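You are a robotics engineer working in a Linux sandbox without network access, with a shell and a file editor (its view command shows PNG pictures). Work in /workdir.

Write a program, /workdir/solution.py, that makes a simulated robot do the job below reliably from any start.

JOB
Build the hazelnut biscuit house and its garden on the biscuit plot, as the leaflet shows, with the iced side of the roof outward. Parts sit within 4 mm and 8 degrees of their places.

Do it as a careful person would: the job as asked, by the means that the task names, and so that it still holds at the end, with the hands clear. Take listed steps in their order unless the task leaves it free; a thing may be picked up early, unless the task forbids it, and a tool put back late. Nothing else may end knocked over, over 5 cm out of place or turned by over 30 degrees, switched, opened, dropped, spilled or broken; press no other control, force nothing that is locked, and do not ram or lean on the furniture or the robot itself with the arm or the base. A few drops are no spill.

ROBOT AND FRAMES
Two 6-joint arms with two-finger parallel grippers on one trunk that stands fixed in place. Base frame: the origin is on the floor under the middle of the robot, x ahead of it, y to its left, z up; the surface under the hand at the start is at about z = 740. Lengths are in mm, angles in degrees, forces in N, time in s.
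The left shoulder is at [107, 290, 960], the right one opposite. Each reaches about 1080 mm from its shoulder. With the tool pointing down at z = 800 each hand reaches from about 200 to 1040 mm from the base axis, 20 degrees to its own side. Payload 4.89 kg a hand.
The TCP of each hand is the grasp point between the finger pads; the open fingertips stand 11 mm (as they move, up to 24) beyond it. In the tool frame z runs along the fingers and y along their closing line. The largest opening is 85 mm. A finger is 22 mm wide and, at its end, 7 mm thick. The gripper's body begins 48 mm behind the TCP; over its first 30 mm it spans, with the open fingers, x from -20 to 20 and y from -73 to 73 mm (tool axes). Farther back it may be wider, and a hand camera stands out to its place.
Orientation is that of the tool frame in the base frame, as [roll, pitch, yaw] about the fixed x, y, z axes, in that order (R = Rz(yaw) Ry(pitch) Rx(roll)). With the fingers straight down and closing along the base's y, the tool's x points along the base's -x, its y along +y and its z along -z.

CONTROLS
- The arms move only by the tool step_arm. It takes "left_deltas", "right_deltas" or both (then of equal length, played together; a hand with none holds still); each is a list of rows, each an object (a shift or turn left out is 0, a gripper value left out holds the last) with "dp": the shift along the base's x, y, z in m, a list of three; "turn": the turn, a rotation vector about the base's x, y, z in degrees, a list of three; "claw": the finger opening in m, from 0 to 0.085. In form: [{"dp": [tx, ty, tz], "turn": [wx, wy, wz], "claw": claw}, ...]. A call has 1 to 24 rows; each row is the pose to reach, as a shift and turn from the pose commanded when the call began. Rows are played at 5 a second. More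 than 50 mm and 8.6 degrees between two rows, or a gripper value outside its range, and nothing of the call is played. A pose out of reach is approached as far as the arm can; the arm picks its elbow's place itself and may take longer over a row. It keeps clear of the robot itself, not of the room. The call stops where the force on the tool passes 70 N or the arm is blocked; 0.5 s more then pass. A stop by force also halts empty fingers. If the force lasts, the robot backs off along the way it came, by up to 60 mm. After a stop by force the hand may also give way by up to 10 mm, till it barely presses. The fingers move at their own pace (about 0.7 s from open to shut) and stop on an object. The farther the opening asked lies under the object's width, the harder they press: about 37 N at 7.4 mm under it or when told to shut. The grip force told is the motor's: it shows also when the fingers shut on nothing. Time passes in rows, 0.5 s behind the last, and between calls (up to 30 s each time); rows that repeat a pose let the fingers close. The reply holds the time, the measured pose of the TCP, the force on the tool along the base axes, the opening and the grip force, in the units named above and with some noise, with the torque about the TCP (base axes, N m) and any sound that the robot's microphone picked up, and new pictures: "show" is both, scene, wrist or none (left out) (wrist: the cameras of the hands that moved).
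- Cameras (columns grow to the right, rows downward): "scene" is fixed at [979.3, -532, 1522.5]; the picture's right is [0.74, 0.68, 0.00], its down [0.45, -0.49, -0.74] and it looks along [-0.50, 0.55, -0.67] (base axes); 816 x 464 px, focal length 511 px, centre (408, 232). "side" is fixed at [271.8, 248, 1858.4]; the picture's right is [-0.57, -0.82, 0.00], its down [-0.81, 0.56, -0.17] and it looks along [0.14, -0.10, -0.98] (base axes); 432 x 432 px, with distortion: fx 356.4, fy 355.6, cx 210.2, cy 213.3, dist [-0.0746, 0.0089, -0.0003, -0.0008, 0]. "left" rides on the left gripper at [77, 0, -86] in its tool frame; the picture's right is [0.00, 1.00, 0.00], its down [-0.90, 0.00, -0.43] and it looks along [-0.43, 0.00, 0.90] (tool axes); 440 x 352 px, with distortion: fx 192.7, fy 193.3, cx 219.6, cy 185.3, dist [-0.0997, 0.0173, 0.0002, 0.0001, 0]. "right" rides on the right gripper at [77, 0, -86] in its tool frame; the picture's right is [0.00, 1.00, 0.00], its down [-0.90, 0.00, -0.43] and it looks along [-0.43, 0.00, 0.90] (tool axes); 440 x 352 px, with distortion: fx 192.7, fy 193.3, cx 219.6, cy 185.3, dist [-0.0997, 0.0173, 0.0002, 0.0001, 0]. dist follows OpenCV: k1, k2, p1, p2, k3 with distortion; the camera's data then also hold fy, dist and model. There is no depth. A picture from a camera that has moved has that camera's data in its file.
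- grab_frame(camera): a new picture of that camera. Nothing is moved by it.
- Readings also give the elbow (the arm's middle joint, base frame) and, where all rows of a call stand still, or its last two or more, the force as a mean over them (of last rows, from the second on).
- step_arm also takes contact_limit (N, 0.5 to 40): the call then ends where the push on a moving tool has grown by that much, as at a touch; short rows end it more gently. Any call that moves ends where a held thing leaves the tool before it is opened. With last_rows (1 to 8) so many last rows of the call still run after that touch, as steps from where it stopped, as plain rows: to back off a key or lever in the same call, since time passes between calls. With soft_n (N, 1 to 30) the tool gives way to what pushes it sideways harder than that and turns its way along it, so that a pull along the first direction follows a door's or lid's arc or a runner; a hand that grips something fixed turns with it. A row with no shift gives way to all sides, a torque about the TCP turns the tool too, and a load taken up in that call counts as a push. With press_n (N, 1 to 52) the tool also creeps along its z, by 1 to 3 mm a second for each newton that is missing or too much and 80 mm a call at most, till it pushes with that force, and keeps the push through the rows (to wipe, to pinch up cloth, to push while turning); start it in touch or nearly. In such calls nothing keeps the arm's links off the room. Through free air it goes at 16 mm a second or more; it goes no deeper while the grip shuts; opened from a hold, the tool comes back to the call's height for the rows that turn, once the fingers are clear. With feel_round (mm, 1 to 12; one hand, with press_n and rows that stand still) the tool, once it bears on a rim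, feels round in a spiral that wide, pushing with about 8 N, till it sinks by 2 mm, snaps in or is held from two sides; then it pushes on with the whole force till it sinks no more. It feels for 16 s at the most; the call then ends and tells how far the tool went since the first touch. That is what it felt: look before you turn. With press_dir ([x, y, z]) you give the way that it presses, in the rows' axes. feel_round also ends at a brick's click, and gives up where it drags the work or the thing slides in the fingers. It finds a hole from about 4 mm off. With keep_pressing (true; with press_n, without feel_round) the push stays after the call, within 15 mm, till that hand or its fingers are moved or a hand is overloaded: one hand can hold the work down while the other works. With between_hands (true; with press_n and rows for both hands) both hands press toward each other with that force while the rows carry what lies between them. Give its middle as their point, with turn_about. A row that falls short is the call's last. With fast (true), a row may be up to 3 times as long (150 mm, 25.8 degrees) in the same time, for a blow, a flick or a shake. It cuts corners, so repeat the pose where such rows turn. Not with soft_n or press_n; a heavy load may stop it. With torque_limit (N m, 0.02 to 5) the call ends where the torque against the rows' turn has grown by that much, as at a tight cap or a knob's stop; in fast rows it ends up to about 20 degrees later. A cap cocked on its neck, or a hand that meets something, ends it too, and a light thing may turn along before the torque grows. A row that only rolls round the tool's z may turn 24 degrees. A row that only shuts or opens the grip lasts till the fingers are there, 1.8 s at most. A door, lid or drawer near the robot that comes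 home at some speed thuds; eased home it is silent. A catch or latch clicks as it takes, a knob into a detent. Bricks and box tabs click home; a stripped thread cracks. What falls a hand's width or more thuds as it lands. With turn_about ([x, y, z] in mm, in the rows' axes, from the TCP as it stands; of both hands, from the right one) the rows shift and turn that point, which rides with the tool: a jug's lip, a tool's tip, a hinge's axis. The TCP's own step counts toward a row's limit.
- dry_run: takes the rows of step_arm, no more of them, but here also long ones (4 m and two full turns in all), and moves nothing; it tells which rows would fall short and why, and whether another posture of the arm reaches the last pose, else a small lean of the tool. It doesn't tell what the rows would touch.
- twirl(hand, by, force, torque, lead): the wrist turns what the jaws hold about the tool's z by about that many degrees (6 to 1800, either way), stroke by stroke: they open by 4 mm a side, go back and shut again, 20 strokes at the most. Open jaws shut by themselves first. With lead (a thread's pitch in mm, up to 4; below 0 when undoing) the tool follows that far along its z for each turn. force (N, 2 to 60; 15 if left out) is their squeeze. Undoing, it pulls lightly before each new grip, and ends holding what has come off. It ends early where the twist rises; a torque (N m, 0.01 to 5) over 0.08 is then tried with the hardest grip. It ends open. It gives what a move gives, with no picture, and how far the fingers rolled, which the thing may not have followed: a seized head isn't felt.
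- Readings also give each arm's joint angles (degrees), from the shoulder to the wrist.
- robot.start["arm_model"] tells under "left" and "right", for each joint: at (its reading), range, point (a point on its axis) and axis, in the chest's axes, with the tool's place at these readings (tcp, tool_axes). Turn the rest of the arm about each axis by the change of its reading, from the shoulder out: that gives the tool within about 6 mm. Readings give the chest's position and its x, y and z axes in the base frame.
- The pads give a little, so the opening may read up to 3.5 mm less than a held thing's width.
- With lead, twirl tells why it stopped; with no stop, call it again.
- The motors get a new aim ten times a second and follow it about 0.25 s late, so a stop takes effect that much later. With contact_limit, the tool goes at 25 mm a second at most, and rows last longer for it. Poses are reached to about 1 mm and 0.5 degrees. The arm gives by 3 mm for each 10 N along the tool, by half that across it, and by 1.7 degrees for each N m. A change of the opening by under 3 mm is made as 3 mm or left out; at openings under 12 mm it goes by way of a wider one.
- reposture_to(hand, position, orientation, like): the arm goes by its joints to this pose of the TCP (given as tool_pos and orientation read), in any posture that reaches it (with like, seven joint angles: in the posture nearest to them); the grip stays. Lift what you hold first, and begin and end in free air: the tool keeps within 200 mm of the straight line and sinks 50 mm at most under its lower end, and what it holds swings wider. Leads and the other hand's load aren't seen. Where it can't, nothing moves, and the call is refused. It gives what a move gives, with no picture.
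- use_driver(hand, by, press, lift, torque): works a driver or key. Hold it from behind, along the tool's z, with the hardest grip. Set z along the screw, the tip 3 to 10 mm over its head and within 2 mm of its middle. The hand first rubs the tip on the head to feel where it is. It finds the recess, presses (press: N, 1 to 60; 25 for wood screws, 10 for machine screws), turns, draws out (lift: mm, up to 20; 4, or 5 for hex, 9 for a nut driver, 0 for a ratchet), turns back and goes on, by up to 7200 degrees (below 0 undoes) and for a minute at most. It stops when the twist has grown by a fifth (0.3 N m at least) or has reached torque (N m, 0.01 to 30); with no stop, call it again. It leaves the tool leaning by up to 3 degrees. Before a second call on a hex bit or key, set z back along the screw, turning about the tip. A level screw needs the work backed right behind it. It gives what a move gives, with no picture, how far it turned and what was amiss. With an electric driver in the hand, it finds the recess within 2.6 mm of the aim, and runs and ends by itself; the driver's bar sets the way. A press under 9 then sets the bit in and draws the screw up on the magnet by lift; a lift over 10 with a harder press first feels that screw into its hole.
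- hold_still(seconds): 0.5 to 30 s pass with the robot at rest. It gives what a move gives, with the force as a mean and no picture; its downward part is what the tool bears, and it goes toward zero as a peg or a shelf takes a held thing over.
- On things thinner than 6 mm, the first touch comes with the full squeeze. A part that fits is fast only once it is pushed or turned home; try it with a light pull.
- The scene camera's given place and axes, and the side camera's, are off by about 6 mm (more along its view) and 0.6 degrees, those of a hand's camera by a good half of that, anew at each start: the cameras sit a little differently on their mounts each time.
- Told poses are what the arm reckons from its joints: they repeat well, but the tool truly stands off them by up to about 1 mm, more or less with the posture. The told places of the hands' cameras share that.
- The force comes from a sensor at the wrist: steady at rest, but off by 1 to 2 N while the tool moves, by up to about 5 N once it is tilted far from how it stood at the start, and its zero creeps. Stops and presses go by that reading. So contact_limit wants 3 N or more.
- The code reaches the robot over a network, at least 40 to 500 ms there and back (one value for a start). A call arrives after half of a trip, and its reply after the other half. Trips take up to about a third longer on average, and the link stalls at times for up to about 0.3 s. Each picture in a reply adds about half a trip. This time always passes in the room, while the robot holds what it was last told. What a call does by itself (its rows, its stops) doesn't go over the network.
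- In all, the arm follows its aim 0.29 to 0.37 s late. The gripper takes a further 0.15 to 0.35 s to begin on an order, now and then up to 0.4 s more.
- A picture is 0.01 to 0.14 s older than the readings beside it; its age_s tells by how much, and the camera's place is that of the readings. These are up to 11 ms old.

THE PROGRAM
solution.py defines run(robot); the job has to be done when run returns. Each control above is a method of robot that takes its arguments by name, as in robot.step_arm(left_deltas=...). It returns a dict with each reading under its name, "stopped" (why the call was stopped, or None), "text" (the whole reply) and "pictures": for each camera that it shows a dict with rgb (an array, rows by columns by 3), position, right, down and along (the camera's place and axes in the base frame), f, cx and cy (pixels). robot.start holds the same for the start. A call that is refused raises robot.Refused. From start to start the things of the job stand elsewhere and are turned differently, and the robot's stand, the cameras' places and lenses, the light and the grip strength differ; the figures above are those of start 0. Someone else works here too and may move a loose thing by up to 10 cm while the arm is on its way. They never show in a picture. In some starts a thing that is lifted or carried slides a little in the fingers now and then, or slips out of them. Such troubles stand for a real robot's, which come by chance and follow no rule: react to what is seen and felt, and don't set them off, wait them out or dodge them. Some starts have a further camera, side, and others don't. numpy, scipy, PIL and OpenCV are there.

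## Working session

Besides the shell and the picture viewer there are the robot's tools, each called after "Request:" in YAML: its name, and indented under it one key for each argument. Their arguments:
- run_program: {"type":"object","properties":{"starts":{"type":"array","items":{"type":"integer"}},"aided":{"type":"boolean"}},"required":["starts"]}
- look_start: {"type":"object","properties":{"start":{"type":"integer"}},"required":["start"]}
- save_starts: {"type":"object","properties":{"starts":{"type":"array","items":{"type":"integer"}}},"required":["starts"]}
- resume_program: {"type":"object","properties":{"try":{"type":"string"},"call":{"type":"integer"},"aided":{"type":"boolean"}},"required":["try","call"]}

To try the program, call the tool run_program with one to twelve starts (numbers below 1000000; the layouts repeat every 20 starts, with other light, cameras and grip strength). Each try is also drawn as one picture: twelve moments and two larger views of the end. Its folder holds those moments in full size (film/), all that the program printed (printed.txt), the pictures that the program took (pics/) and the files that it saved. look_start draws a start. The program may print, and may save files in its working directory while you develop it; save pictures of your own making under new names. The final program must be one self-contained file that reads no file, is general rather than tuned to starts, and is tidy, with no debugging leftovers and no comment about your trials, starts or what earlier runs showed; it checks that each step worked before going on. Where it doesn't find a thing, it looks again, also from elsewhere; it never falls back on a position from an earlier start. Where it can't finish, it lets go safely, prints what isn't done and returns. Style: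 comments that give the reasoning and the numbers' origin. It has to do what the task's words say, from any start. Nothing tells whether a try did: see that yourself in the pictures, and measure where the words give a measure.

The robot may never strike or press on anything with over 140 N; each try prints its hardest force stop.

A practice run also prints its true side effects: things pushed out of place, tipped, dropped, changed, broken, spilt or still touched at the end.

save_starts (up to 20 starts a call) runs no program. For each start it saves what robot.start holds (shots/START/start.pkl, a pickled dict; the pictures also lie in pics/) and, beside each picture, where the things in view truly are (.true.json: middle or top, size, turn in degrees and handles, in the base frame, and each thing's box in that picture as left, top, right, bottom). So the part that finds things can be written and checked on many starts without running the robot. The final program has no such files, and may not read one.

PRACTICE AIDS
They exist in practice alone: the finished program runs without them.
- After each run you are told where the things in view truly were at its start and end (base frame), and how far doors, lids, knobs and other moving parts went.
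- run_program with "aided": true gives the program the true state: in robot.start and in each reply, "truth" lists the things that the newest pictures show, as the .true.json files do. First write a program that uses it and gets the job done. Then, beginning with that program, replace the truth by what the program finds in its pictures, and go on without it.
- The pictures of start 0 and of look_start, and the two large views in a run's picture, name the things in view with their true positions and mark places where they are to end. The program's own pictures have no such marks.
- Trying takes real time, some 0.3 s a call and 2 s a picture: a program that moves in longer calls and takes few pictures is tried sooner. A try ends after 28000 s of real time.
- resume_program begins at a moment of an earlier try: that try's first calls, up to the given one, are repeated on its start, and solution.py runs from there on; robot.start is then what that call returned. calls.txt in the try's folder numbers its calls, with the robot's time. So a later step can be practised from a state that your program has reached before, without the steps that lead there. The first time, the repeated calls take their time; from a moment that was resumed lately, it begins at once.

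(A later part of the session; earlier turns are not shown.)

```bash
cd /workdir/dev; cat parts/40_arm.py parts/70_move.py
```

```text
# ----------------------------------------------------------------------------- the arms

DOWN = frame(axes=np.diag([-1.0, 1.0, -1.0]))
# A hand's camera in its tool frame, and the pace of the rows, as the robot's description gives them.
CAMERA = frame((77, 0, -86), np.array([[0, 1, 0], [-0.9026, 0, -0.4306], [-0.4306, 0, 0.9026]]).T)
ROW_TIME = 0.2
TURN_SPEED = 40.0       # degrees a second, just under the 8.6 that a row may turn
PARKING = 430.0         # how far to its own side a hand parks where there is room


class Trouble(Exception):
    """A step went wrong in a way that looking and trying again may mend."""


class Stuck(Exception):
    """Trying again has not helped."""


class Astray(Trouble):
    """A part is no longer where it was believed to be; `body` is that belief."""

    def __init__(self, why, body):
        super().__init__(why)
        self.body = body


def stance_poses(stances):
    """Tool poses of stances: place, lean (a level rotation vector) and heading."""
    stances = np.atleast_2d(stances)
    zero = np.zeros(len(stances))
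    spin = (Rotation.from_rotvec(np.c_[stances[:, 3:5], zero], degrees=True)
            * Rotation.from_rotvec(np.c_[zero, zero, stances[:, 5]], degrees=True))
    poses = np.tile(np.eye(4), (len(stances), 1, 1))
    poses[:, :3, :3], poses[:, :3, 3] = spin.as_matrix() @ DOWN[:3, :3], stances[:, :3]
    return poses


def paced(stances, speed):
    """Rows along a line of stances: easing in and out at 0.5 m/s2, and slow at bends, which the arm would cut."""
    def lengths(line):
        steps = np.diff(line, axis=0)
        spin = np.linalg.norm(steps[:, 3:5], axis=1) + abs(steps[:, 5])
        return steps, np.maximum(np.linalg.norm(steps[:, :3], axis=1), spin * speed / TURN_SPEED)

    def resampled(line, marks, at):
        return np.array([np.interp(at, marks, column) for column in line.T]).T

    stances = np.asarray(stances, float)
    run = np.append(0, np.cumsum(lengths(stances)[1] + 1e-6))
    dense = resampled(stances, run, np.linspace(0, run[-1], int(run[-1] / 3) + 3))
    steps, length = lengths(dense)
    heading = steps[:, :3] / np.maximum(length, 1e-6)[:, None]
    bend = np.linalg.norm(np.diff(heading, axis=0), axis=1)
    limit = np.minimum(speed, np.r_[30, 60 / np.maximum(bend, 1e-3), 30])
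    run = np.append(0, np.cumsum(length))
    limit = np.sqrt(np.min(limit[None] ** 2 + 2 * 500 * abs(run[:, None] - run[None]), axis=1))
    time = np.append(0, np.cumsum(2 * length / (limit[1:] + limit[:-1]) + 1e-9))
    return list(stance_poses(resampled(dense, time, np.linspace(0, time[-1], int(time[-1] / ROW_TIME) + 2)[1:])))


class Hand:
    """One arm with its gripper and camera.  All moves are reckoned from the measured pose."""

    def __init__(self, robot, side, readings):
        self.robot, self.side, self.readings = robot, side, readings
        self.sign = 1 if side == "left" else -1
        self.mount, self.tint = np.eye(4), np.zeros(2)
        self.load = None                            # the held part, posed in the tool frame
        self.home, self.firmness = None, 0.0        # the pose at which it was gripped, and the squeeze then
        model = robot.start["arm_model"][side]
        self.real = [k for k, axis in enumerate(model["axis"]) if any(axis)]
        self.at, self.ranges, self.pivots, self.axes = (
            np.array(model[key], float)[self.real] for key in ("at", "range", "point", "axis"))
        self.chest = frame(readings["chest position"], np.array(readings["chest axes"], float).T)
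        self.tool = frame(model["tcp"], np.array(model["tool_axes"], float).T)
        self.rest = self.resting = None
        self.rest_at(PARKING)

    def rest_at(self, aside):
        """Sets where the hand parks: high beside the trunk, out of the other arm's way and out of its pictures."""
        self.rest = stance_poses([350, aside * self.sign, TABLE + 360, 0, 0, 0])[0]
        self.resting = self.figure(self.reach(self.rest))

    @property
    def pose(self):
        axes = Rotation.from_euler("xyz", self.readings[self.side + "_orientation"], degrees=True).as_matrix()
        return frame(self.readings[self.side + "_tool_pos"], axes)

    @property
    def opening(self):
        return self.readings[self.side + "_gripper_width"]

    @property
    def squeeze(self):
        return self.readings[self.side + "_gripper_force"]

    @property
    def joints(self):
        return np.array(self.readings[self.side + "_joint angles"], float)[self.real]

    @property
    def parked(self):
        return np.linalg.norm((self.pose - self.rest)[:3, 3]) < 20

    def chain(self, joints):
        """The tool's pose, and a point on each joint's axis with that axis."""
        pose, pivots, axes = self.chest, [], []
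        for pivot, axis, angle in zip(self.pivots, self.axes, joints - self.at):
            pivots.append(carry(pose, pivot))
            axes.append(pose[:3, :3] @ axis)
            spin = turn(*(axis * angle))
            pose = pose @ frame(pivot - spin[:3, :3] @ pivot, spin[:3, :3])
        return pose @ self.tool, np.array(pivots), np.array(axes)

    def reach(self, pose):
        """Joint angles for a pose in the start's posture, or None; a radian of turn counts as 300 mm."""
        joints = self.at.copy()
        for _ in range(30):
            tool, pivots, axes = self.chain(joints)
            spin = cv2.Rodrigues(pose[:3, :3] @ tool[:3, :3].T)[0].ravel()
            miss = np.append((pose[:3, 3] - tool[:3, 3]) / 300, spin)
            if abs(miss).max() < 0.004:
                joints[5] = (joints[5] + 180) % 360 - 180
                return joints
            slopes = np.hstack([np.cross(axes, tool[:3, 3] - pivots) / 300, axes]).T
            step = np.degrees(np.linalg.solve(slopes.T @ slopes + 1e-3 * np.eye(6), slopes.T @ miss))
            joints = joints + step / max(1.0, abs(step[:5]).max() / 25, abs(step[5]) / 60)
        return None

    def solve(self, pose):
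        """Those joint angles, unless they come near a limit.

        The arm is unsteady with the elbow stretched or the wrist's axes in line, and it meets
        itself with the elbow folded or the shoulder far back.
        """
        joints = self.reach(pose)
        if joints is None or (joints < self.ranges[:, 0] + 2.5).any() or (joints > self.ranges[:, 1] - 2.5).any():
            return None
        return joints if 10 < joints[2] < 152 and 22 < abs(joints[4]) < 158 and joints[1] > -50 else None

    def strain(self, *poses):
        """0 for poses in easy reach, more as the elbow stretches or the last joint nears its stop."""
        joints = [self.solve(pose) for pose in poses]
        if any(angles is None for angles in joints):
            return np.inf
        return max(max(40 - angles[2], 0) / 4 + max(abs(angles[5]) - 150, 0) / 4 for angles in joints)

    def figure(self, joints):
        """Points along the arm from the elbow to the gripper, and points on the gripper."""
        tool, pivots, _ = self.chain(joints)
        corners = [*pivots[2:5], pivots[5] - 100 * tool[:3, 2], pivots[5]]
        links = [np.linspace(a, b, int(np.linalg.norm(b - a) / 35) + 2) for a, b in zip(corners, corners[1:])]
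        return np.vstack(links), carry(tool, gripper_points(40)[::5])

    def bodies(self, pose=None):
        """The hand and what it holds."""
        pose = self.pose if pose is None else pose
        held = [] if self.load is None else [self.load.at(pose @ self.load.pose)]
        return held + [Body("hand", shape, pose) for shape in gripper_shapes(round(self.opening))]

    def stance(self, pose=None):
        """A pose as a stance, its heading counted so that the last joint stays off its stop."""
        joints = self.joints if pose is None else self.solve(pose)
        if joints is None:
            raise Trouble("out of reach")
        pose = self.pose if pose is None else pose
        axis = np.cross([0, 0, 1], -pose[:3, 2])
        lean = unit(axis) * np.degrees(np.arctan2(np.linalg.norm(axis), -pose[2, 2]))
        level = turn(*-lean) @ pose @ DOWN
        heading, near = np.degrees(np.arctan2(level[1, 0], level[0, 0])), self.sign * (joints[5] - joints[0])
        return np.r_[pose[:3, 3], lean[:2], near + (heading - near + 180) % 360 - 180]

    @property
    def held(self):
        return self.load.at(self.pose @ self.load.pose)

    @property
    def depth(self):
        """How far the held part reaches up between the fingers."""
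        points = carry(self.load.pose, self.load.shape.points)
        return fingertip(self.opening) - points[abs(points[:, 0]) < 14, 2].min(initial=20.0)

    def rows(self, poses, claw=None):
        """Poses as the robot takes them."""
        grip = {} if claw is None else {"claw": min(float(claw), 85.0) / 1000}
        rows, last = [], np.zeros(3)
        for by, spin in (between(self.pose, pose) for pose in poses):
            # Past half a turn the shortest rotation flips round, while the rows have to go on as they went.
            last = min(spin, spin - 360 * unit(spin), key=lambda option: np.linalg.norm(option - last))
            rows.append({"dp": (by / 1000).tolist(), "turn": last.tolist(), **grip})
        return {self.side + "_deltas": rows}

    def gets_through(self, poses):
        """Whether the robot would take these poses without meeting itself."""
        poses = [poses[round(k)] for k in np.linspace(0, len(poses) - 1, min(len(poses), 24))]
        return "fall short" not in self.robot.dry_run(**self.rows(poses))["text"]

    def follow(self, poses, claw=None, **options):
        """Plays rows; False if a touch or an overload ended them."""
        for first in range(0, len(poses), 24):
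            try:
                self.readings.update(self.robot.step_arm(**self.rows(poses[first:first + 24], claw), **options))
            except self.robot.Refused as refusal:
                raise Trouble(f"a move was refused ({refusal})") from refusal
            stopped = self.readings["stopped"]
            # Jaws that have lost their part close that last millimetre and press no more.
            if self.load is not None and ("left the tool" in str(stopped) or self.squeeze < (self.firmness - 1) / 5):
                body, self.load = self.held, None
                raise Astray(f"the {body.kind} slipped out of the fingers", body)
            if stopped:
                return False
        return True

    def along(self, stances, speed, claw=None):
        """Goes along a line of stances; after a knock it goes back a little the way it came."""
        rows = paced(stances, speed)
        if not self.follow(rows + rows[-1:], claw):
            done = np.argmin([np.linalg.norm(np.hstack(between(self.pose, row))) for row in rows])
            self.follow(rows[:done][::-1][:8])
            raise Trouble("the arm was stopped on its way")
        if np.linalg.norm(between(self.pose, rows[-1])[0]) > 6:
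            raise Trouble("the arm fell short")

    def straight(self, *poses, speed=100.0, claw=None):
        self.along([self.stance()] + [self.stance(pose) for pose in poses], speed, claw)

    def feel(self, *legs, limit=4.0):
        """Goes straight to each (pose, speed) till it touches something; True if it got through untouched.

        A stop takes 0.3 s and the arm pushes back with 3.3 N a millimetre, so each 10 mm/s
        may add 10 N to the limit.
        """
        rows = [self.pose]
        for goal, speed in legs:
            start = rows[-1]
            by, spin = between(start, goal)
            count = int(max(np.linalg.norm(by) / (speed * ROW_TIME), np.linalg.norm(spin) / 2)) + 1
            rows += [moved(start, by * k / count, spin * k / count) for k in range(1, count + 1)]
        return self.follow(rows[1:], contact_limit=limit)

    def fingers(self, claw):
        """Sets the opening; whatever was held no longer counts as held."""
        self.load = None
        # The gripper may begin late, and a part that the pads touch and lose ends the call early.
        for _ in range(3):
            if self.follow([self.pose] * 2, claw) and (abs(self.opening - min(claw, 85)) < 2.5 or self.squeeze > 2):
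                return

    def view(self, picture=None):
        picture = picture or self.robot.grab_frame(camera=self.side)["pictures"][self.side]
        return View(picture, self.mount, [(self.pose, self.opening)], self.tint)


def viewpoint(target, distance, heading=0.0, lean=(0, 0), above=18.0):
    """The tool pose that has a target in the clear upper part of its camera's picture."""
    pose = stance_poses([0, 0, 0, *lean, heading])[0]
    sight = carry(pose @ CAMERA @ turn(above), [0, 0, distance])
    return moved(pose, np.asarray(target) - sight)


# ----------------------------------------------------------------------------- both arms together

LINK_RADIUS = 55.0      # half the thickness of a forearm, with a little to spare


def apart(figure, other_figure):
    """The least gap between two arms, or between an arm and the other's gripper."""
    (links, gripper), (other_links, other_gripper) = figure, other_figure
    return min(cdist(links, other_links).min() - LINK_RADIUS, cdist(links, other_gripper).min(),
               cdist(other_links, gripper).min()) - LINK_RADIUS


class Arms:
    """As a rule one arm works while the other is parked; where both are out, every way is checked against the other."""

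    def __init__(self, robot):
        readings = dict(robot.start)
        self.robot, self.scene = robot, Scene()
        self.hands = [Hand(robot, side, readings) for side in ("right", "left")]

    def other(self, hand):
        return self.hands[hand is self.hands[0]]

    def elbow_room(self, hand, pose):
        """How far an arm at a pose would be from the other one as that stands now."""
        joints, other = hand.reach(pose), self.other(hand)
        return -np.inf if joints is None else apart(hand.figure(joints), other.figure(other.joints))

    def way(self, hand, pose, claw=None, room=25.0):
        """A way for an empty hand over all that stands on the table and round the other arm, or None."""
        other, opening, obstacles = self.other(hand), max(hand.opening, claw or 0), self.scene.obstacles()
        start, goal = hand.stance(), hand.stance(pose)
        if other.parked:
            return obstacles.free_way(start, goal, opening)
        near = self.scene.among(other.bodies())
        least = min(8.0, near.clearance(hand.pose, opening) - 1)
        room = min(room, self.elbow_room(hand, hand.pose) - 3, self.elbow_room(hand, pose) - 3)
        closer = min(start, goal, key=lambda stance: np.linalg.norm(stance[:3] - other.pose[:3, 3]))
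        back, home = -stance_poses(closer)[0, :3, 2], np.array([0, 150 * hand.sign, 50])
        for detour in (0 * UP, 100 * back, 120 * UP, home, 200 * back, home + (-120, 0, 50), home + (120, 0, 50)):
            via = closer + np.append(detour, (0, 0, 0))
            way = np.vstack([obstacles.free_way(start, via, opening), obstacles.free_way(via, goal, opening)])
            poses = paced(way, 100)
            if (hand.solve(stance_poses(via)[0]) is not None
                    and all(near.clearance(pose, opening) >= least for pose in poses)
                    and all(self.elbow_room(hand, pose) >= room for pose in poses) and self.passable(hand, poses)):
                return way
        return None

    def passable(self, hand, poses):
        """Whether the arm keeps off the wall, by 10 mm at its joints, and off the robot through all these poses."""
        obstacles = self.scene.obstacles()
        now, *gaps = (-np.inf if joints is None else obstacles.wall_gap(hand.figure(joints)[0])
                      for joints in (hand.joints, *map(hand.reach, poses)))
        return min(gaps) > min(70, now - 3) and hand.gets_through(poses)

    def travel(self, hand, pose, claw=None):
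        way = self.way(hand, pose, claw)
        if way is None:
            raise Trouble("one arm is in the other's way")
        hand.along(way, 200, claw)

    def park(self, hand):
        """Takes an empty hand away to its own side; if the other one bars the way, that goes first."""
        other = self.other(hand)
        if hand.load is None and not hand.parked:
            if other.load is None and not other.parked and self.way(hand, hand.rest, 85) is None:
                self.travel(other, other.rest)      # without opening, as its fingers may be among parts
            self.travel(hand, hand.rest, 85)

    def bring(self, hand, pose):
        """Carries a held part to a tool pose."""
        self.park(self.other(hand))
        hand.along(self.scene.obstacles().low_way(hand, pose), 120)

    def back_off(self, hand):
        """Draws an empty hand back along its fingers and up, away from whatever lies about them."""
        back, room = hand.pose @ shift(z=-45), min(25.0, self.elbow_room(hand, hand.pose))
        poses = [pose for pose in (back, moved(back, 40 * UP))
                 if hand.solve(pose) is not None and self.elbow_room(hand, pose) >= room]
        if hand.pose[2, 3] < TABLE + 220 and poses and self.passable(hand, poses):
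            hand.straight(*poses, speed=60)

    def usable(self, hand, pose, opening, obstacles, gap):
        """Whether a pose is in reach, with a gap round the hand and with the arm clear of the room and the other."""
        joints = hand.solve(pose)
        if joints is None or obstacles.clearance(pose, opening) < gap:
            return False
        figure = hand.figure(joints)
        return obstacles.arm_clear(figure[0]) and apart(figure, self.other(hand).resting) > 25
```

```bash
cd /workdir/dev; cat parts/50_plan.py
```

```text
# ----------------------------------------------------------------------------- keeping clear

@functools.lru_cache(64)
def gripper_points(opening):
    """Points on the edges of the hand's boxes, about 9 mm apart."""
    points = []
    for least, most in gripper_boxes(opening):
        axes = [np.linspace(a, b, int((b - a) / 9) + 2) for a, b in zip(least, most)]
        lattice = grid(*axes)
        points.append(lattice[((lattice == least) | (lattice == most)).sum(1) >= 2])
    return np.vstack(points)


class Obstacles:
    """What stands on the table, for testing poses and for planning ways over it."""

    CELL = 3.0                                      # maps have 400 x 600 cells, which covers the arms' reach
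    CORNER = np.array([0.0, -900.0])

    def __init__(self, bodies, table, boards):
        self.bodies, self.table, self.boards = bodies, table, boards
        self.far = boards[:, 0].max() + 25
        self.points = np.vstack([carry(b.pose, b.shape.points) for b in bodies])

    def leaflet_gap(self, points):
        """The leaflet stands somewhere beyond x = `far`; it leans back 30 degrees and is 270 mm tall."""
        height = points[..., 2] - self.table
        return np.maximum((self.far - points[..., 0]) * 0.866 + height / 2, height - 270)

    def clearance(self, tool, opening):
        """The least gap between the hand and anything else, up to 20 mm; below 0 they overlap."""
        boxes = gripper_boxes(opening)
        corners = carry(tool, np.vstack([grid(*zip(*corners)) for corners in boxes]))
        gap = min(20.0, corners[:, 2].min() - self.table, self.leaflet_gap(corners).min() + 10)
        local = carry(inverse(tool), self.points)
        local = local[(abs(local - (22, 0, -62)) < (100, 90, 108)).all(1)]      # a box 20 mm round the hand
        if len(local):
            outside = np.maximum(boxes[:, :1] - local, local - boxes[:, 1:])
            gap = min(gap, (np.linalg.norm(np.maximum(outside, 0), axis=2) + np.minimum(outside.max(2), 0)).min())
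        for body in self.bodies:
            if np.linalg.norm(body.centre - tool[:3, 3]) < body.shape.radius + 130:
                gap = min(gap, body.distance(corners).min())
        return float(gap)

    def wall_gap(self, points):
        """The least distance to the wall, 225 mm beyond the left rack, and to its window sill.

        The sill juts out by 60 mm, from 190 to 240 mm over the table.
        """
        to_wall, height = self.boards[:, 1].max() + 225 - points[:, 1], points[:, 2] - self.table
        to_sill = np.hypot(np.maximum(to_wall - 60, 0), np.maximum(abs(height - 215) - 25, 0))
        return min(to_wall.min(), to_sill.min())

    def arm_clear(self, links):
        """Whether an arm, given as points along its middle, keeps off the room and off what is on the table.

        Its joints stand out 60 mm from those points, and swing out some more on the way to a pose.
        """
        if self.leaflet_gap(links).min() < 55 or self.wall_gap(links) < 85:
            return False
        low = links[links[:, 2] < self.points[:, 2].max() + 65]
        return not len(low) or (low[:, 2].min() > self.table + 70
                                and np.linalg.norm(low[:, None] - self.points[::3], axis=2).min() > 65)

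    def cells(self, points):
        index = ((points[..., :2] - self.CORNER) / self.CELL).astype(int)
        return np.clip(index[..., 0], 0, 399), np.clip(index[..., 1], 0, 599)

    def heights(self, margin):
        """The height of the highest thing within a margin of each place."""
        beyond = self.CORNER[0] + np.arange(400) * self.CELL - self.far
        heights = np.tile(self.table + np.clip(beyond * 1.73, 0, 270)[:, None], 600).astype(np.float32)
        points = np.vstack([self.points] + [carry(b.pose, b.shape.core) for b in self.bodies])
        # The boards' points lie too far apart to cover them.
        tops = [carry(body.pose, np.c_[body.shape.loops[0], np.full(4, body.shape.high)])
                for body in self.bodies if body.shape.radius > 150]
        for top in sorted(tops, key=lambda top: top[0, 2]):
            cv2.fillConvexPoly(heights, np.c_[self.cells(top)[::-1]].astype(np.int32), float(top[0, 2]))
        np.maximum.at(heights, self.cells(points), points[:, 2])
        size = 2 * round(margin / self.CELL) + 1
        return cv2.dilate(heights, cv2.getStructuringElement(cv2.MORPH_ELLIPSE, (size, size)))

    def over(self, stances, cloud, heights, gap):
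        """The stances raised till a cloud of tool points clears the heights, climbing 1 in 1 at most."""
        poses = stance_poses(stances)
        points = cloud @ np.swapaxes(poses[:, :3, :3], 1, 2) + poses[:, None, :3, 3]
        need = stances[:, 2] + np.maximum((heights[self.cells(points)] + gap - points[..., 2]).max(1), 0)
        steps = np.diff(stances, axis=0)
        run = np.append(0, np.cumsum(np.linalg.norm(steps[:, :2], axis=1) + np.linalg.norm(steps[:, 3:], axis=1) / 2))
        raised = stances.copy()
        raised[:, 2] = (need[None] - abs(run[:, None] - run[None])).max(1)
        return raised, points + (raised - stances)[:, None, :3]

    def in_the_open(self, stance, opening):
        """A stance, drawn back along the fingers till nothing overhangs the hand."""
        pose = stance_poses(stance)[0]
        least = min(self.clearance(pose, opening), 4) - 1
        for back in range(0, 120, 15):
            tool = pose @ shift(z=-back)
            if all(self.clearance(moved(tool, UP * up), opening) >= least for up in range(0, 120, 15)):
                return np.r_[tool[:3, 3], stance[3:]]
        return stance

    def free_way(self, start, goal, opening):
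        """A way for an empty hand: straight, and 20 mm over everything."""
        first, last = self.in_the_open(start, opening), self.in_the_open(goal, opening)
        count = int(np.linalg.norm(last[:2] - first[:2]) / 8 + np.linalg.norm(last[3:] - first[3:]) / 4) + 2
        raised, _ = self.over(np.linspace(first, last, count), gripper_points(opening), self.heights(15), 20)
        return np.vstack([start, first, raised, last, goal])

    def margins(self):
        """For each place, how far it lies inside the boards' common outline; there surely is table under that."""
        inside = np.zeros((400, 600), np.uint8)
        cv2.fillConvexPoly(inside, cv2.convexHull(np.c_[self.cells(self.boards)[::-1]].astype(np.int32)), 1)
        return cv2.distanceTransform(inside, cv2.DIST_L2, 3) * self.CELL

    def hazards(self):
        """For each place, how bad it is if a part falls there: among others, or near the table's edge."""
        return 2.0 * (self.heights(24) > self.table + 32) + 4 * np.exp(-self.margins() / 25)

    def crowding(self, points):
        """For each set of points of a flat part: the level that it would lie at, and how badly it would lie."""
        cells = self.cells(points)
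        under = self.heights(0)[cells]
        level = under.max(1)
        hemmed = sum(np.minimum(self.heights(margin)[cells].max(1) - level, 25) for margin in (16, 35)) / 2
        return level, (hemmed + level - np.percentile(under, 35, axis=1) + (level - self.table) / 10
                       + 100 * (self.margins()[cells] == 0).mean(1))

    def low_way(self, hand, pose):
        """A way for a hand with a part: short and low, over the boards and not over other parts.

        A part that slips then only topples where it can be picked up again.  It goes just so
        high that it leaves the fingers before it lands, lest it be dragged along.
        """
        start, goal = hand.stance(), hand.stance(pose)
        own = thinned(carry(hand.load.pose, hand.load.shape.points), 150)
        cloud = np.vstack([own + (0, 0, max(hand.depth - 10, 3)), gripper_points(hand.opening)])
        heights, hazard = self.heights(8), self.hazards()

        def way(corners, turning, count):
            run = np.append(0, np.cumsum(np.linalg.norm(np.diff(corners, axis=0), axis=1) + 1e-3))
            share = np.linspace(0, 1, count)
            turned = np.clip((share - turning[0]) / (turning[1] - turning[0]), 0, 1)
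            stances = start + turned[:, None] * (goal - start)
            stances[:, :2] = np.array([np.interp(share * run[-1], run, c) for c in corners.T]).T
            stances[1:-1, 2] = self.table
            return self.over(stances, cloud, heights, 15)

        def cost(choice):
            stances, points = way(*choice, 36)
            steps, points = np.diff(stances, axis=0), points[1:, :len(own)]
            time = np.maximum(np.linalg.norm(steps[:, :3], axis=1), 4 * np.linalg.norm(steps[:, 3:], axis=1))
            risk = 1 + (points[..., 2].min(1) - self.table) / 40 + hazard[self.cells(points)].mean(1)
            return time @ risk + (stances[0, 2] - start[2] + stances[-1, 2] - goal[2]) * risk.max()

        # It may leave along its row in the rack, come in from any side, and turn early or late.
        lane = unit(stance_poses(start)[0, :2, 0])
        lane *= np.sign(lane @ (goal - start)[:2])
        exits = [start[:2] + lane * length for length in (0, 70, 140, 210)]
        entries = [goal[:2]] + [goal[:2] + offset for radius in (80, 170) for offset in ring(0, 0, radius, 8)]
        ways = [np.array([start[:2], a, b, goal[:2]]) for a in exits for b in entries]
        ways = sorted(ways, key=lambda corners: cost((corners, (0.3, 0.9))))[:7] + ways[:1]
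        choices = sorted(itertools.product(ways, [(0, 1), (0.3, 0.9), (0.2, 0.6), (0.5, 1), (0, 0.4)]), key=cost)
        for most, choice in itertools.product((6, 100), choices):
            stances = way(*choice, 140)[0]
            if hand.strain(*stance_poses(stances[::10])) < most:
                return np.vstack([start, stances, goal])
        raise Trouble("there is no way within reach")


# ----------------------------------------------------------------------------- grasps

SHUT_TIP = fingertip(7)
GAPE = 14.0                                 # how much wider than a part the jaws come down on it
RODS = {"post": 12.0, "roll": 12.0, "chimney": 18.0}


class Grasp:
    """A hold on a part: `pose` is the tool's pose in the part's frame, `approach` its way in, in the tool's."""

    def __init__(self, pose, width, merit, gape=GAPE, approach=(0, 0, 1)):
        self.pose, self.width, self.merit, self.approach = pose, width, merit, np.array(approach, float)
        self.open = min(width + gape, 85.0)

    def turned(self, turning):
        return Grasp(turning @ self.pose, self.width, self.merit, self.open - self.width, self.approach)

    def backed(self, tool, by):
        return tool @ shift(*(-by * self.approach))

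    def stand_off(self, kind):
        """How far back along the approach the open fingers are clear of the part."""
        points = carry(inverse(self.pose), SHAPES[kind].points)
        corners = grid([-11, 11], [0], [fingertip(self.width)])
        return (corners @ self.approach).max() - (points[abs(points[:, 0]) < 45] @ self.approach).min() + 8


def from_top(level, offset=0.0, lean=0.0):
    """The tool pose that pinches a standing part by its faces, with the tips at a level."""
    return shift(offset, 0, level) @ turn(y=lean) @ DOWN @ shift(z=-SHUT_TIP)


# Levels of the fingertips on each part, the deepest and so the firmest first.  The pads are 38 mm
# long, and the tips have to stay over the racks' rails and over the parts that it is slotted onto.
TIP_LEVELS = {"wall": (28, 35, 42), "doorway gable": (80, 87, 94), "window gable": (80, 87, 94),
              "door": (12, 19, 26), "foot": (8, 15), "crown": (49, 52), "fence": (6, 12), "post": (12, 20, 28),
              "chimney": (88, 95, 102)}


def placing_grasps(step):
    """The holds by which a part can be put in its place."""
    kind, width = step.kind, RODS.get(step.kind, 7.0)
    if kind == "roll":                              # the tips must stay over the roof's edges
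        return [Grasp(turn(y=-90) @ from_top(-4, offset), width, -abs(offset) / 8) for offset in (0, -18, 18, -36, 36)]
    if kind == "roof":                              # only one face is iced, so the camera's side is a choice
        return [Grasp(from_top(48.5 - (30 if step.release is step.place else 16)) @ turn(z=flip), width, 0)
                for flip in (0, 180)]
    return [Grasp(from_top(level, offset, lean), width, -rank - abs(lean) / 6 - abs(offset) / 8)
            for rank, level in enumerate(TIP_LEVELS[kind])
            for offset in ((0, -18, 18) if kind == "wall" else (0,))
            for lean in ((0, -12, 12, -22, 22) if kind == "door" else (0, -12, 12))]


# Opposite edges, as (x, z, x, z), by which a part that lies flat can be pinched.  Gables and roofs
# are wider than the jaws: they are taken with a finger in the doorway, or with its corner in the
# window or the peg holes.  On the firs' slanting edges the 22 mm wide pads bear on the branch tips.
EDGE_PAIRS = {
    "wall": [(x, -9 * (x < 30), x, 65) for x in (0, 17, 46)],
    "doorway gable": [(14, 16, 64, 16), (0, 41.7, 0, 120)],
    "window gable": [(0, 0, 0, 54.5), (0, 74.5, 0, 120)],
    "roof": [(-41.6, 0, 41.6, 0), (50.4, 0, 68, 0)],
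    "door": [(-14, z, 14, z) for z in (8, 18, 28)] + [(0, -9, 0, 45)],
    "foot": [(-26, 1.5, 26, 1.5), (0, -9, 0, 46), (-21, 24, 21, 24)],
    "crown": [(-26, 1.5, 26, 1.5), (0, 0, 0, 76), (-21.5, 25, 21.5, 25), (-15, 49, 15, 49)],
    "fence": [(-30, 12, 30, 12), (0, -9, 0, 32), (15, -9, 15, 32)],
    "post": [(-6, z, 6, z) for z in (-3, 2, 20, 38)],
    "roll": [(-6, z, 6, z) for z in (-50, -25, 25, 50)],
    "chimney": [(-9, z, 9, z) for z in (56, 35, 5)]}


def midplane(kind):
    """Points 2 mm apart in a part's x-z plane."""
    flat = grid(span(70, 2), [0], span(130, 2))
    return flat[SHAPES[kind].distance(flat) < 0]


@functools.lru_cache(None)
def face_pinches(kind):
    """Holds by the faces from all round, for a part that leans or overhangs."""
    flat, grasps = midplane(kind), []
    for angle, offset, depth in itertools.product(range(0, 360, 15), (0, -15, 15, -30, 30), (24, 14)):
        base = frame(flat.mean(0)) @ turn(y=angle)
        x, _, z = carry(inverse(base), flat).T
        z = z[abs(x - offset) < 11]
        if len(z) and 4 * np.sum(z > z.max() - depth) > 150:            # square millimetres between the pads
            grasps += [Grasp(base @ from_top(z.max() - depth, offset) @ turn(z=flip), RODS.get(kind, 7.0),
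                             depth / 10 - abs(offset) / 12 - 2) for flip in (0, 180)]
    return grasps


@functools.lru_cache(None)
def edge_pinches(kind):
    """Holds by opposite edges with the fingers nearly in the part's plane, for one that stands close by another."""
    alone, grasps = Obstacles([part(kind, np.eye(4))], -1e4, np.zeros((1, 3))), []
    for (x1, z1, x2, z2), face, camera, tilt in itertools.product(EDGE_PAIRS[kind], (1, -1), (1, -1), (-65, 65, 90)):
        a, b = np.array([x1, 0, z1], float), np.array([x2, 0, z2], float)
        width, y, z = np.linalg.norm(b - a), camera * unit(b - a), np.array([0, -face, 0.0])
        tool = frame((a + b) / 2, np.c_[np.cross(y, z), y, z]) @ turn(y=tilt) @ shift(z=9 - fingertip(width))
        if min(alone.clearance(tool @ shift(z=-back), min(width + 8, 85)) for back in (0, 12, 25)) > 2:
            grasps.append(Grasp(tool, width, -4, 8))
    return grasps


@functools.lru_cache(None)
def rescue_grasps(kind):
    """Holds on a fallen part, from which the other hand can take it over."""
    thickness, flat, grasps = RODS.get(kind, 7.0), midplane(kind), []
    alone = Obstacles([part(kind, np.eye(4))], -1e4, np.zeros((1, 3)))
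    for x1, z1, x2, z2 in EDGE_PAIRS[kind]:
        a, b = np.array([x1, 0, z1], float), np.array([x2, 0, z2], float)
        width = np.linalg.norm(b - a)
        lever = np.linalg.norm(np.cross(unit(b - a), flat.mean(0) - a)) * len(flat) / 2400    # 1 for a gable
        for face, camera, tilt, spare in itertools.product((1, -1), (1, -1), (0, -30, 30, -48, 48), (1, -2)):
            y, z = camera * unit(b - a), np.array([0, -face, 0.0])
            level = frame((a + b) / 2 + z * (thickness / 2 - spare), np.c_[np.cross(y, z), y, z])
            # A tilted finger dips in with a corner, 11 mm from its tip's middle, and grips some 6 mm aside.
            corner = shift(6 * np.sign(tilt), 0, -11 * abs(np.sin(np.radians(tilt))))
            tool = level @ corner @ turn(y=tilt) @ shift(z=-fingertip(width))
            gapes = [gape for gape in (GAPE, 10, 6.5, 1.8) if width + gape <= 85
                     and alone.clearance(tool, width + gape) > min(gape / 2 - 1, 1.5)]
            for gape in gapes[:1] + [gape for gape in gapes[1:] if gape == 6.5]:
                merit = -abs(tilt) / 15 - spare / 3 - lever / 12 - 8 / gape
                grasps.append(Grasp(tool, width, merit, gape, turn(y=tilt)[2, :3]))
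    return grasps + face_pinches(kind) + edge_pinches(kind)


def symmetries(body):
    """The turns that leave a part as it was."""
    if body.kind == "roof":
        return [np.eye(4), turn(y=180)]
    if body.kind == "roll":
        return [turn(z=angle) @ flip for angle in range(0, 360, 90) for flip in (np.eye(4), turn(180))]
    return [turn(z=angle) for angle in range(0, 360, {"post": 45, "chimney": 90}.get(body.kind, 180))]


# ----------------------------------------------------------------------------- the leaflet's steps

class Step:
    """A part's place on the plot, and how it gets there.

    It goes in along `way_out`, first touching `entry` mm from `release`, where it is let go.
    """

    def __init__(self, name, kind, place, entry=9.0, way_out=(0, 0, 1), release=None):
        self.name, self.kind, self.place, self.entry = name, kind, place, entry
        self.way_out = unit(np.array(way_out, float))
        self.release = place if release is None else release
        self.slack = 4.5 if kind == "roof" else 7.0         # how far the jaws open to let go

    def after(self, built):
        """The step as it has to be done once these others are built.

        The second roof panel has no room for a finger under its top edge.  It is set on the pegs
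        with that edge 15 mm up (9.5 degrees about the gables' eave corners) and then let down.
        """
        if self.kind != "roof" or not any(step.kind == "roof" for step in built):
            return self
        tipped = self.place @ shift(0, -3.5, -39.1) @ turn(-9.5) @ shift(0, 3.5, 40.3)
        return Step(self.name, self.kind, self.place, 6.0, self.way_out, tipped)


def sits(body, place):
    """Whether a part is at its place; the job allows 4 mm and 8 degrees."""
    _, face, axis = (body.pose[:3, :3] * place[:3, :3]).sum(0)
    face = 1.0 if body.kind in RODS else face if body.kind == "roof" else abs(face)
    axis = abs(axis) if body.kind in ("roof", "roll", "chimney") else axis
    return (min(face, axis) > np.cos(np.radians(7.5))
            and np.linalg.norm(body.centre - carry(place, body.shape.centre)) < 3.7)


def roof_step(name, side):
    """A roof panel lies on the gables' 45 degree edges, its iced face (+y) outward."""
    place = shift(side * 35.5, 15, 84.5) @ turn(z=-90 * side) @ turn(45) @ shift(y=3.5)
    return Step(name, "roof", place, 12.0, (side, 0, 1))


# The order is the leaflet's.  Places follow from the plot's slots and the parts' notches; a gable's
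# notches first meet the walls 65 mm up, a crown's meet its foot 46 mm up, and tabs are 9 mm long.
LENGTHWISE = turn(z=90)
STEPS = [
    Step("left wall", "wall", shift(-48, 15) @ LENGTHWISE), Step("right wall", "wall", shift(48, 15) @ LENGTHWISE),
    Step("doorway gable", "doorway gable", shift(0, -31), 65), Step("window gable", "window gable", shift(0, 61), 65),
    Step("door", "door", shift(-20, -51) @ LENGTHWISE),
    roof_step("left roof panel", -1), roof_step("right roof panel", 1),
    Step("ridge roll", "roll", shift(0, 15, 126) @ turn(90), 0, release=shift(0, 15, 129) @ turn(90)),
    Step("chimney", "chimney", shift(32, 100)),
    Step("left fir foot", "foot", shift(-112, 60)), Step("right fir foot", "foot", shift(112, 60)),
    Step("left fir crown", "crown", shift(-112, 60) @ LENGTHWISE, 46),
    Step("right fir crown", "crown", shift(112, 60) @ LENGTHWISE, 46),
    Step("left side fence", "fence", shift(-132, -35) @ LENGTHWISE),
    Step("right side fence", "fence", shift(132, -35) @ LENGTHWISE),
    Step("left front fence", "fence", shift(-85, -100)), Step("right front fence", "fence", shift(85, -100)),
    Step("left gate post", "post", shift(-26, -100)), Step("right gate post", "post", shift(26, -100))]
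```

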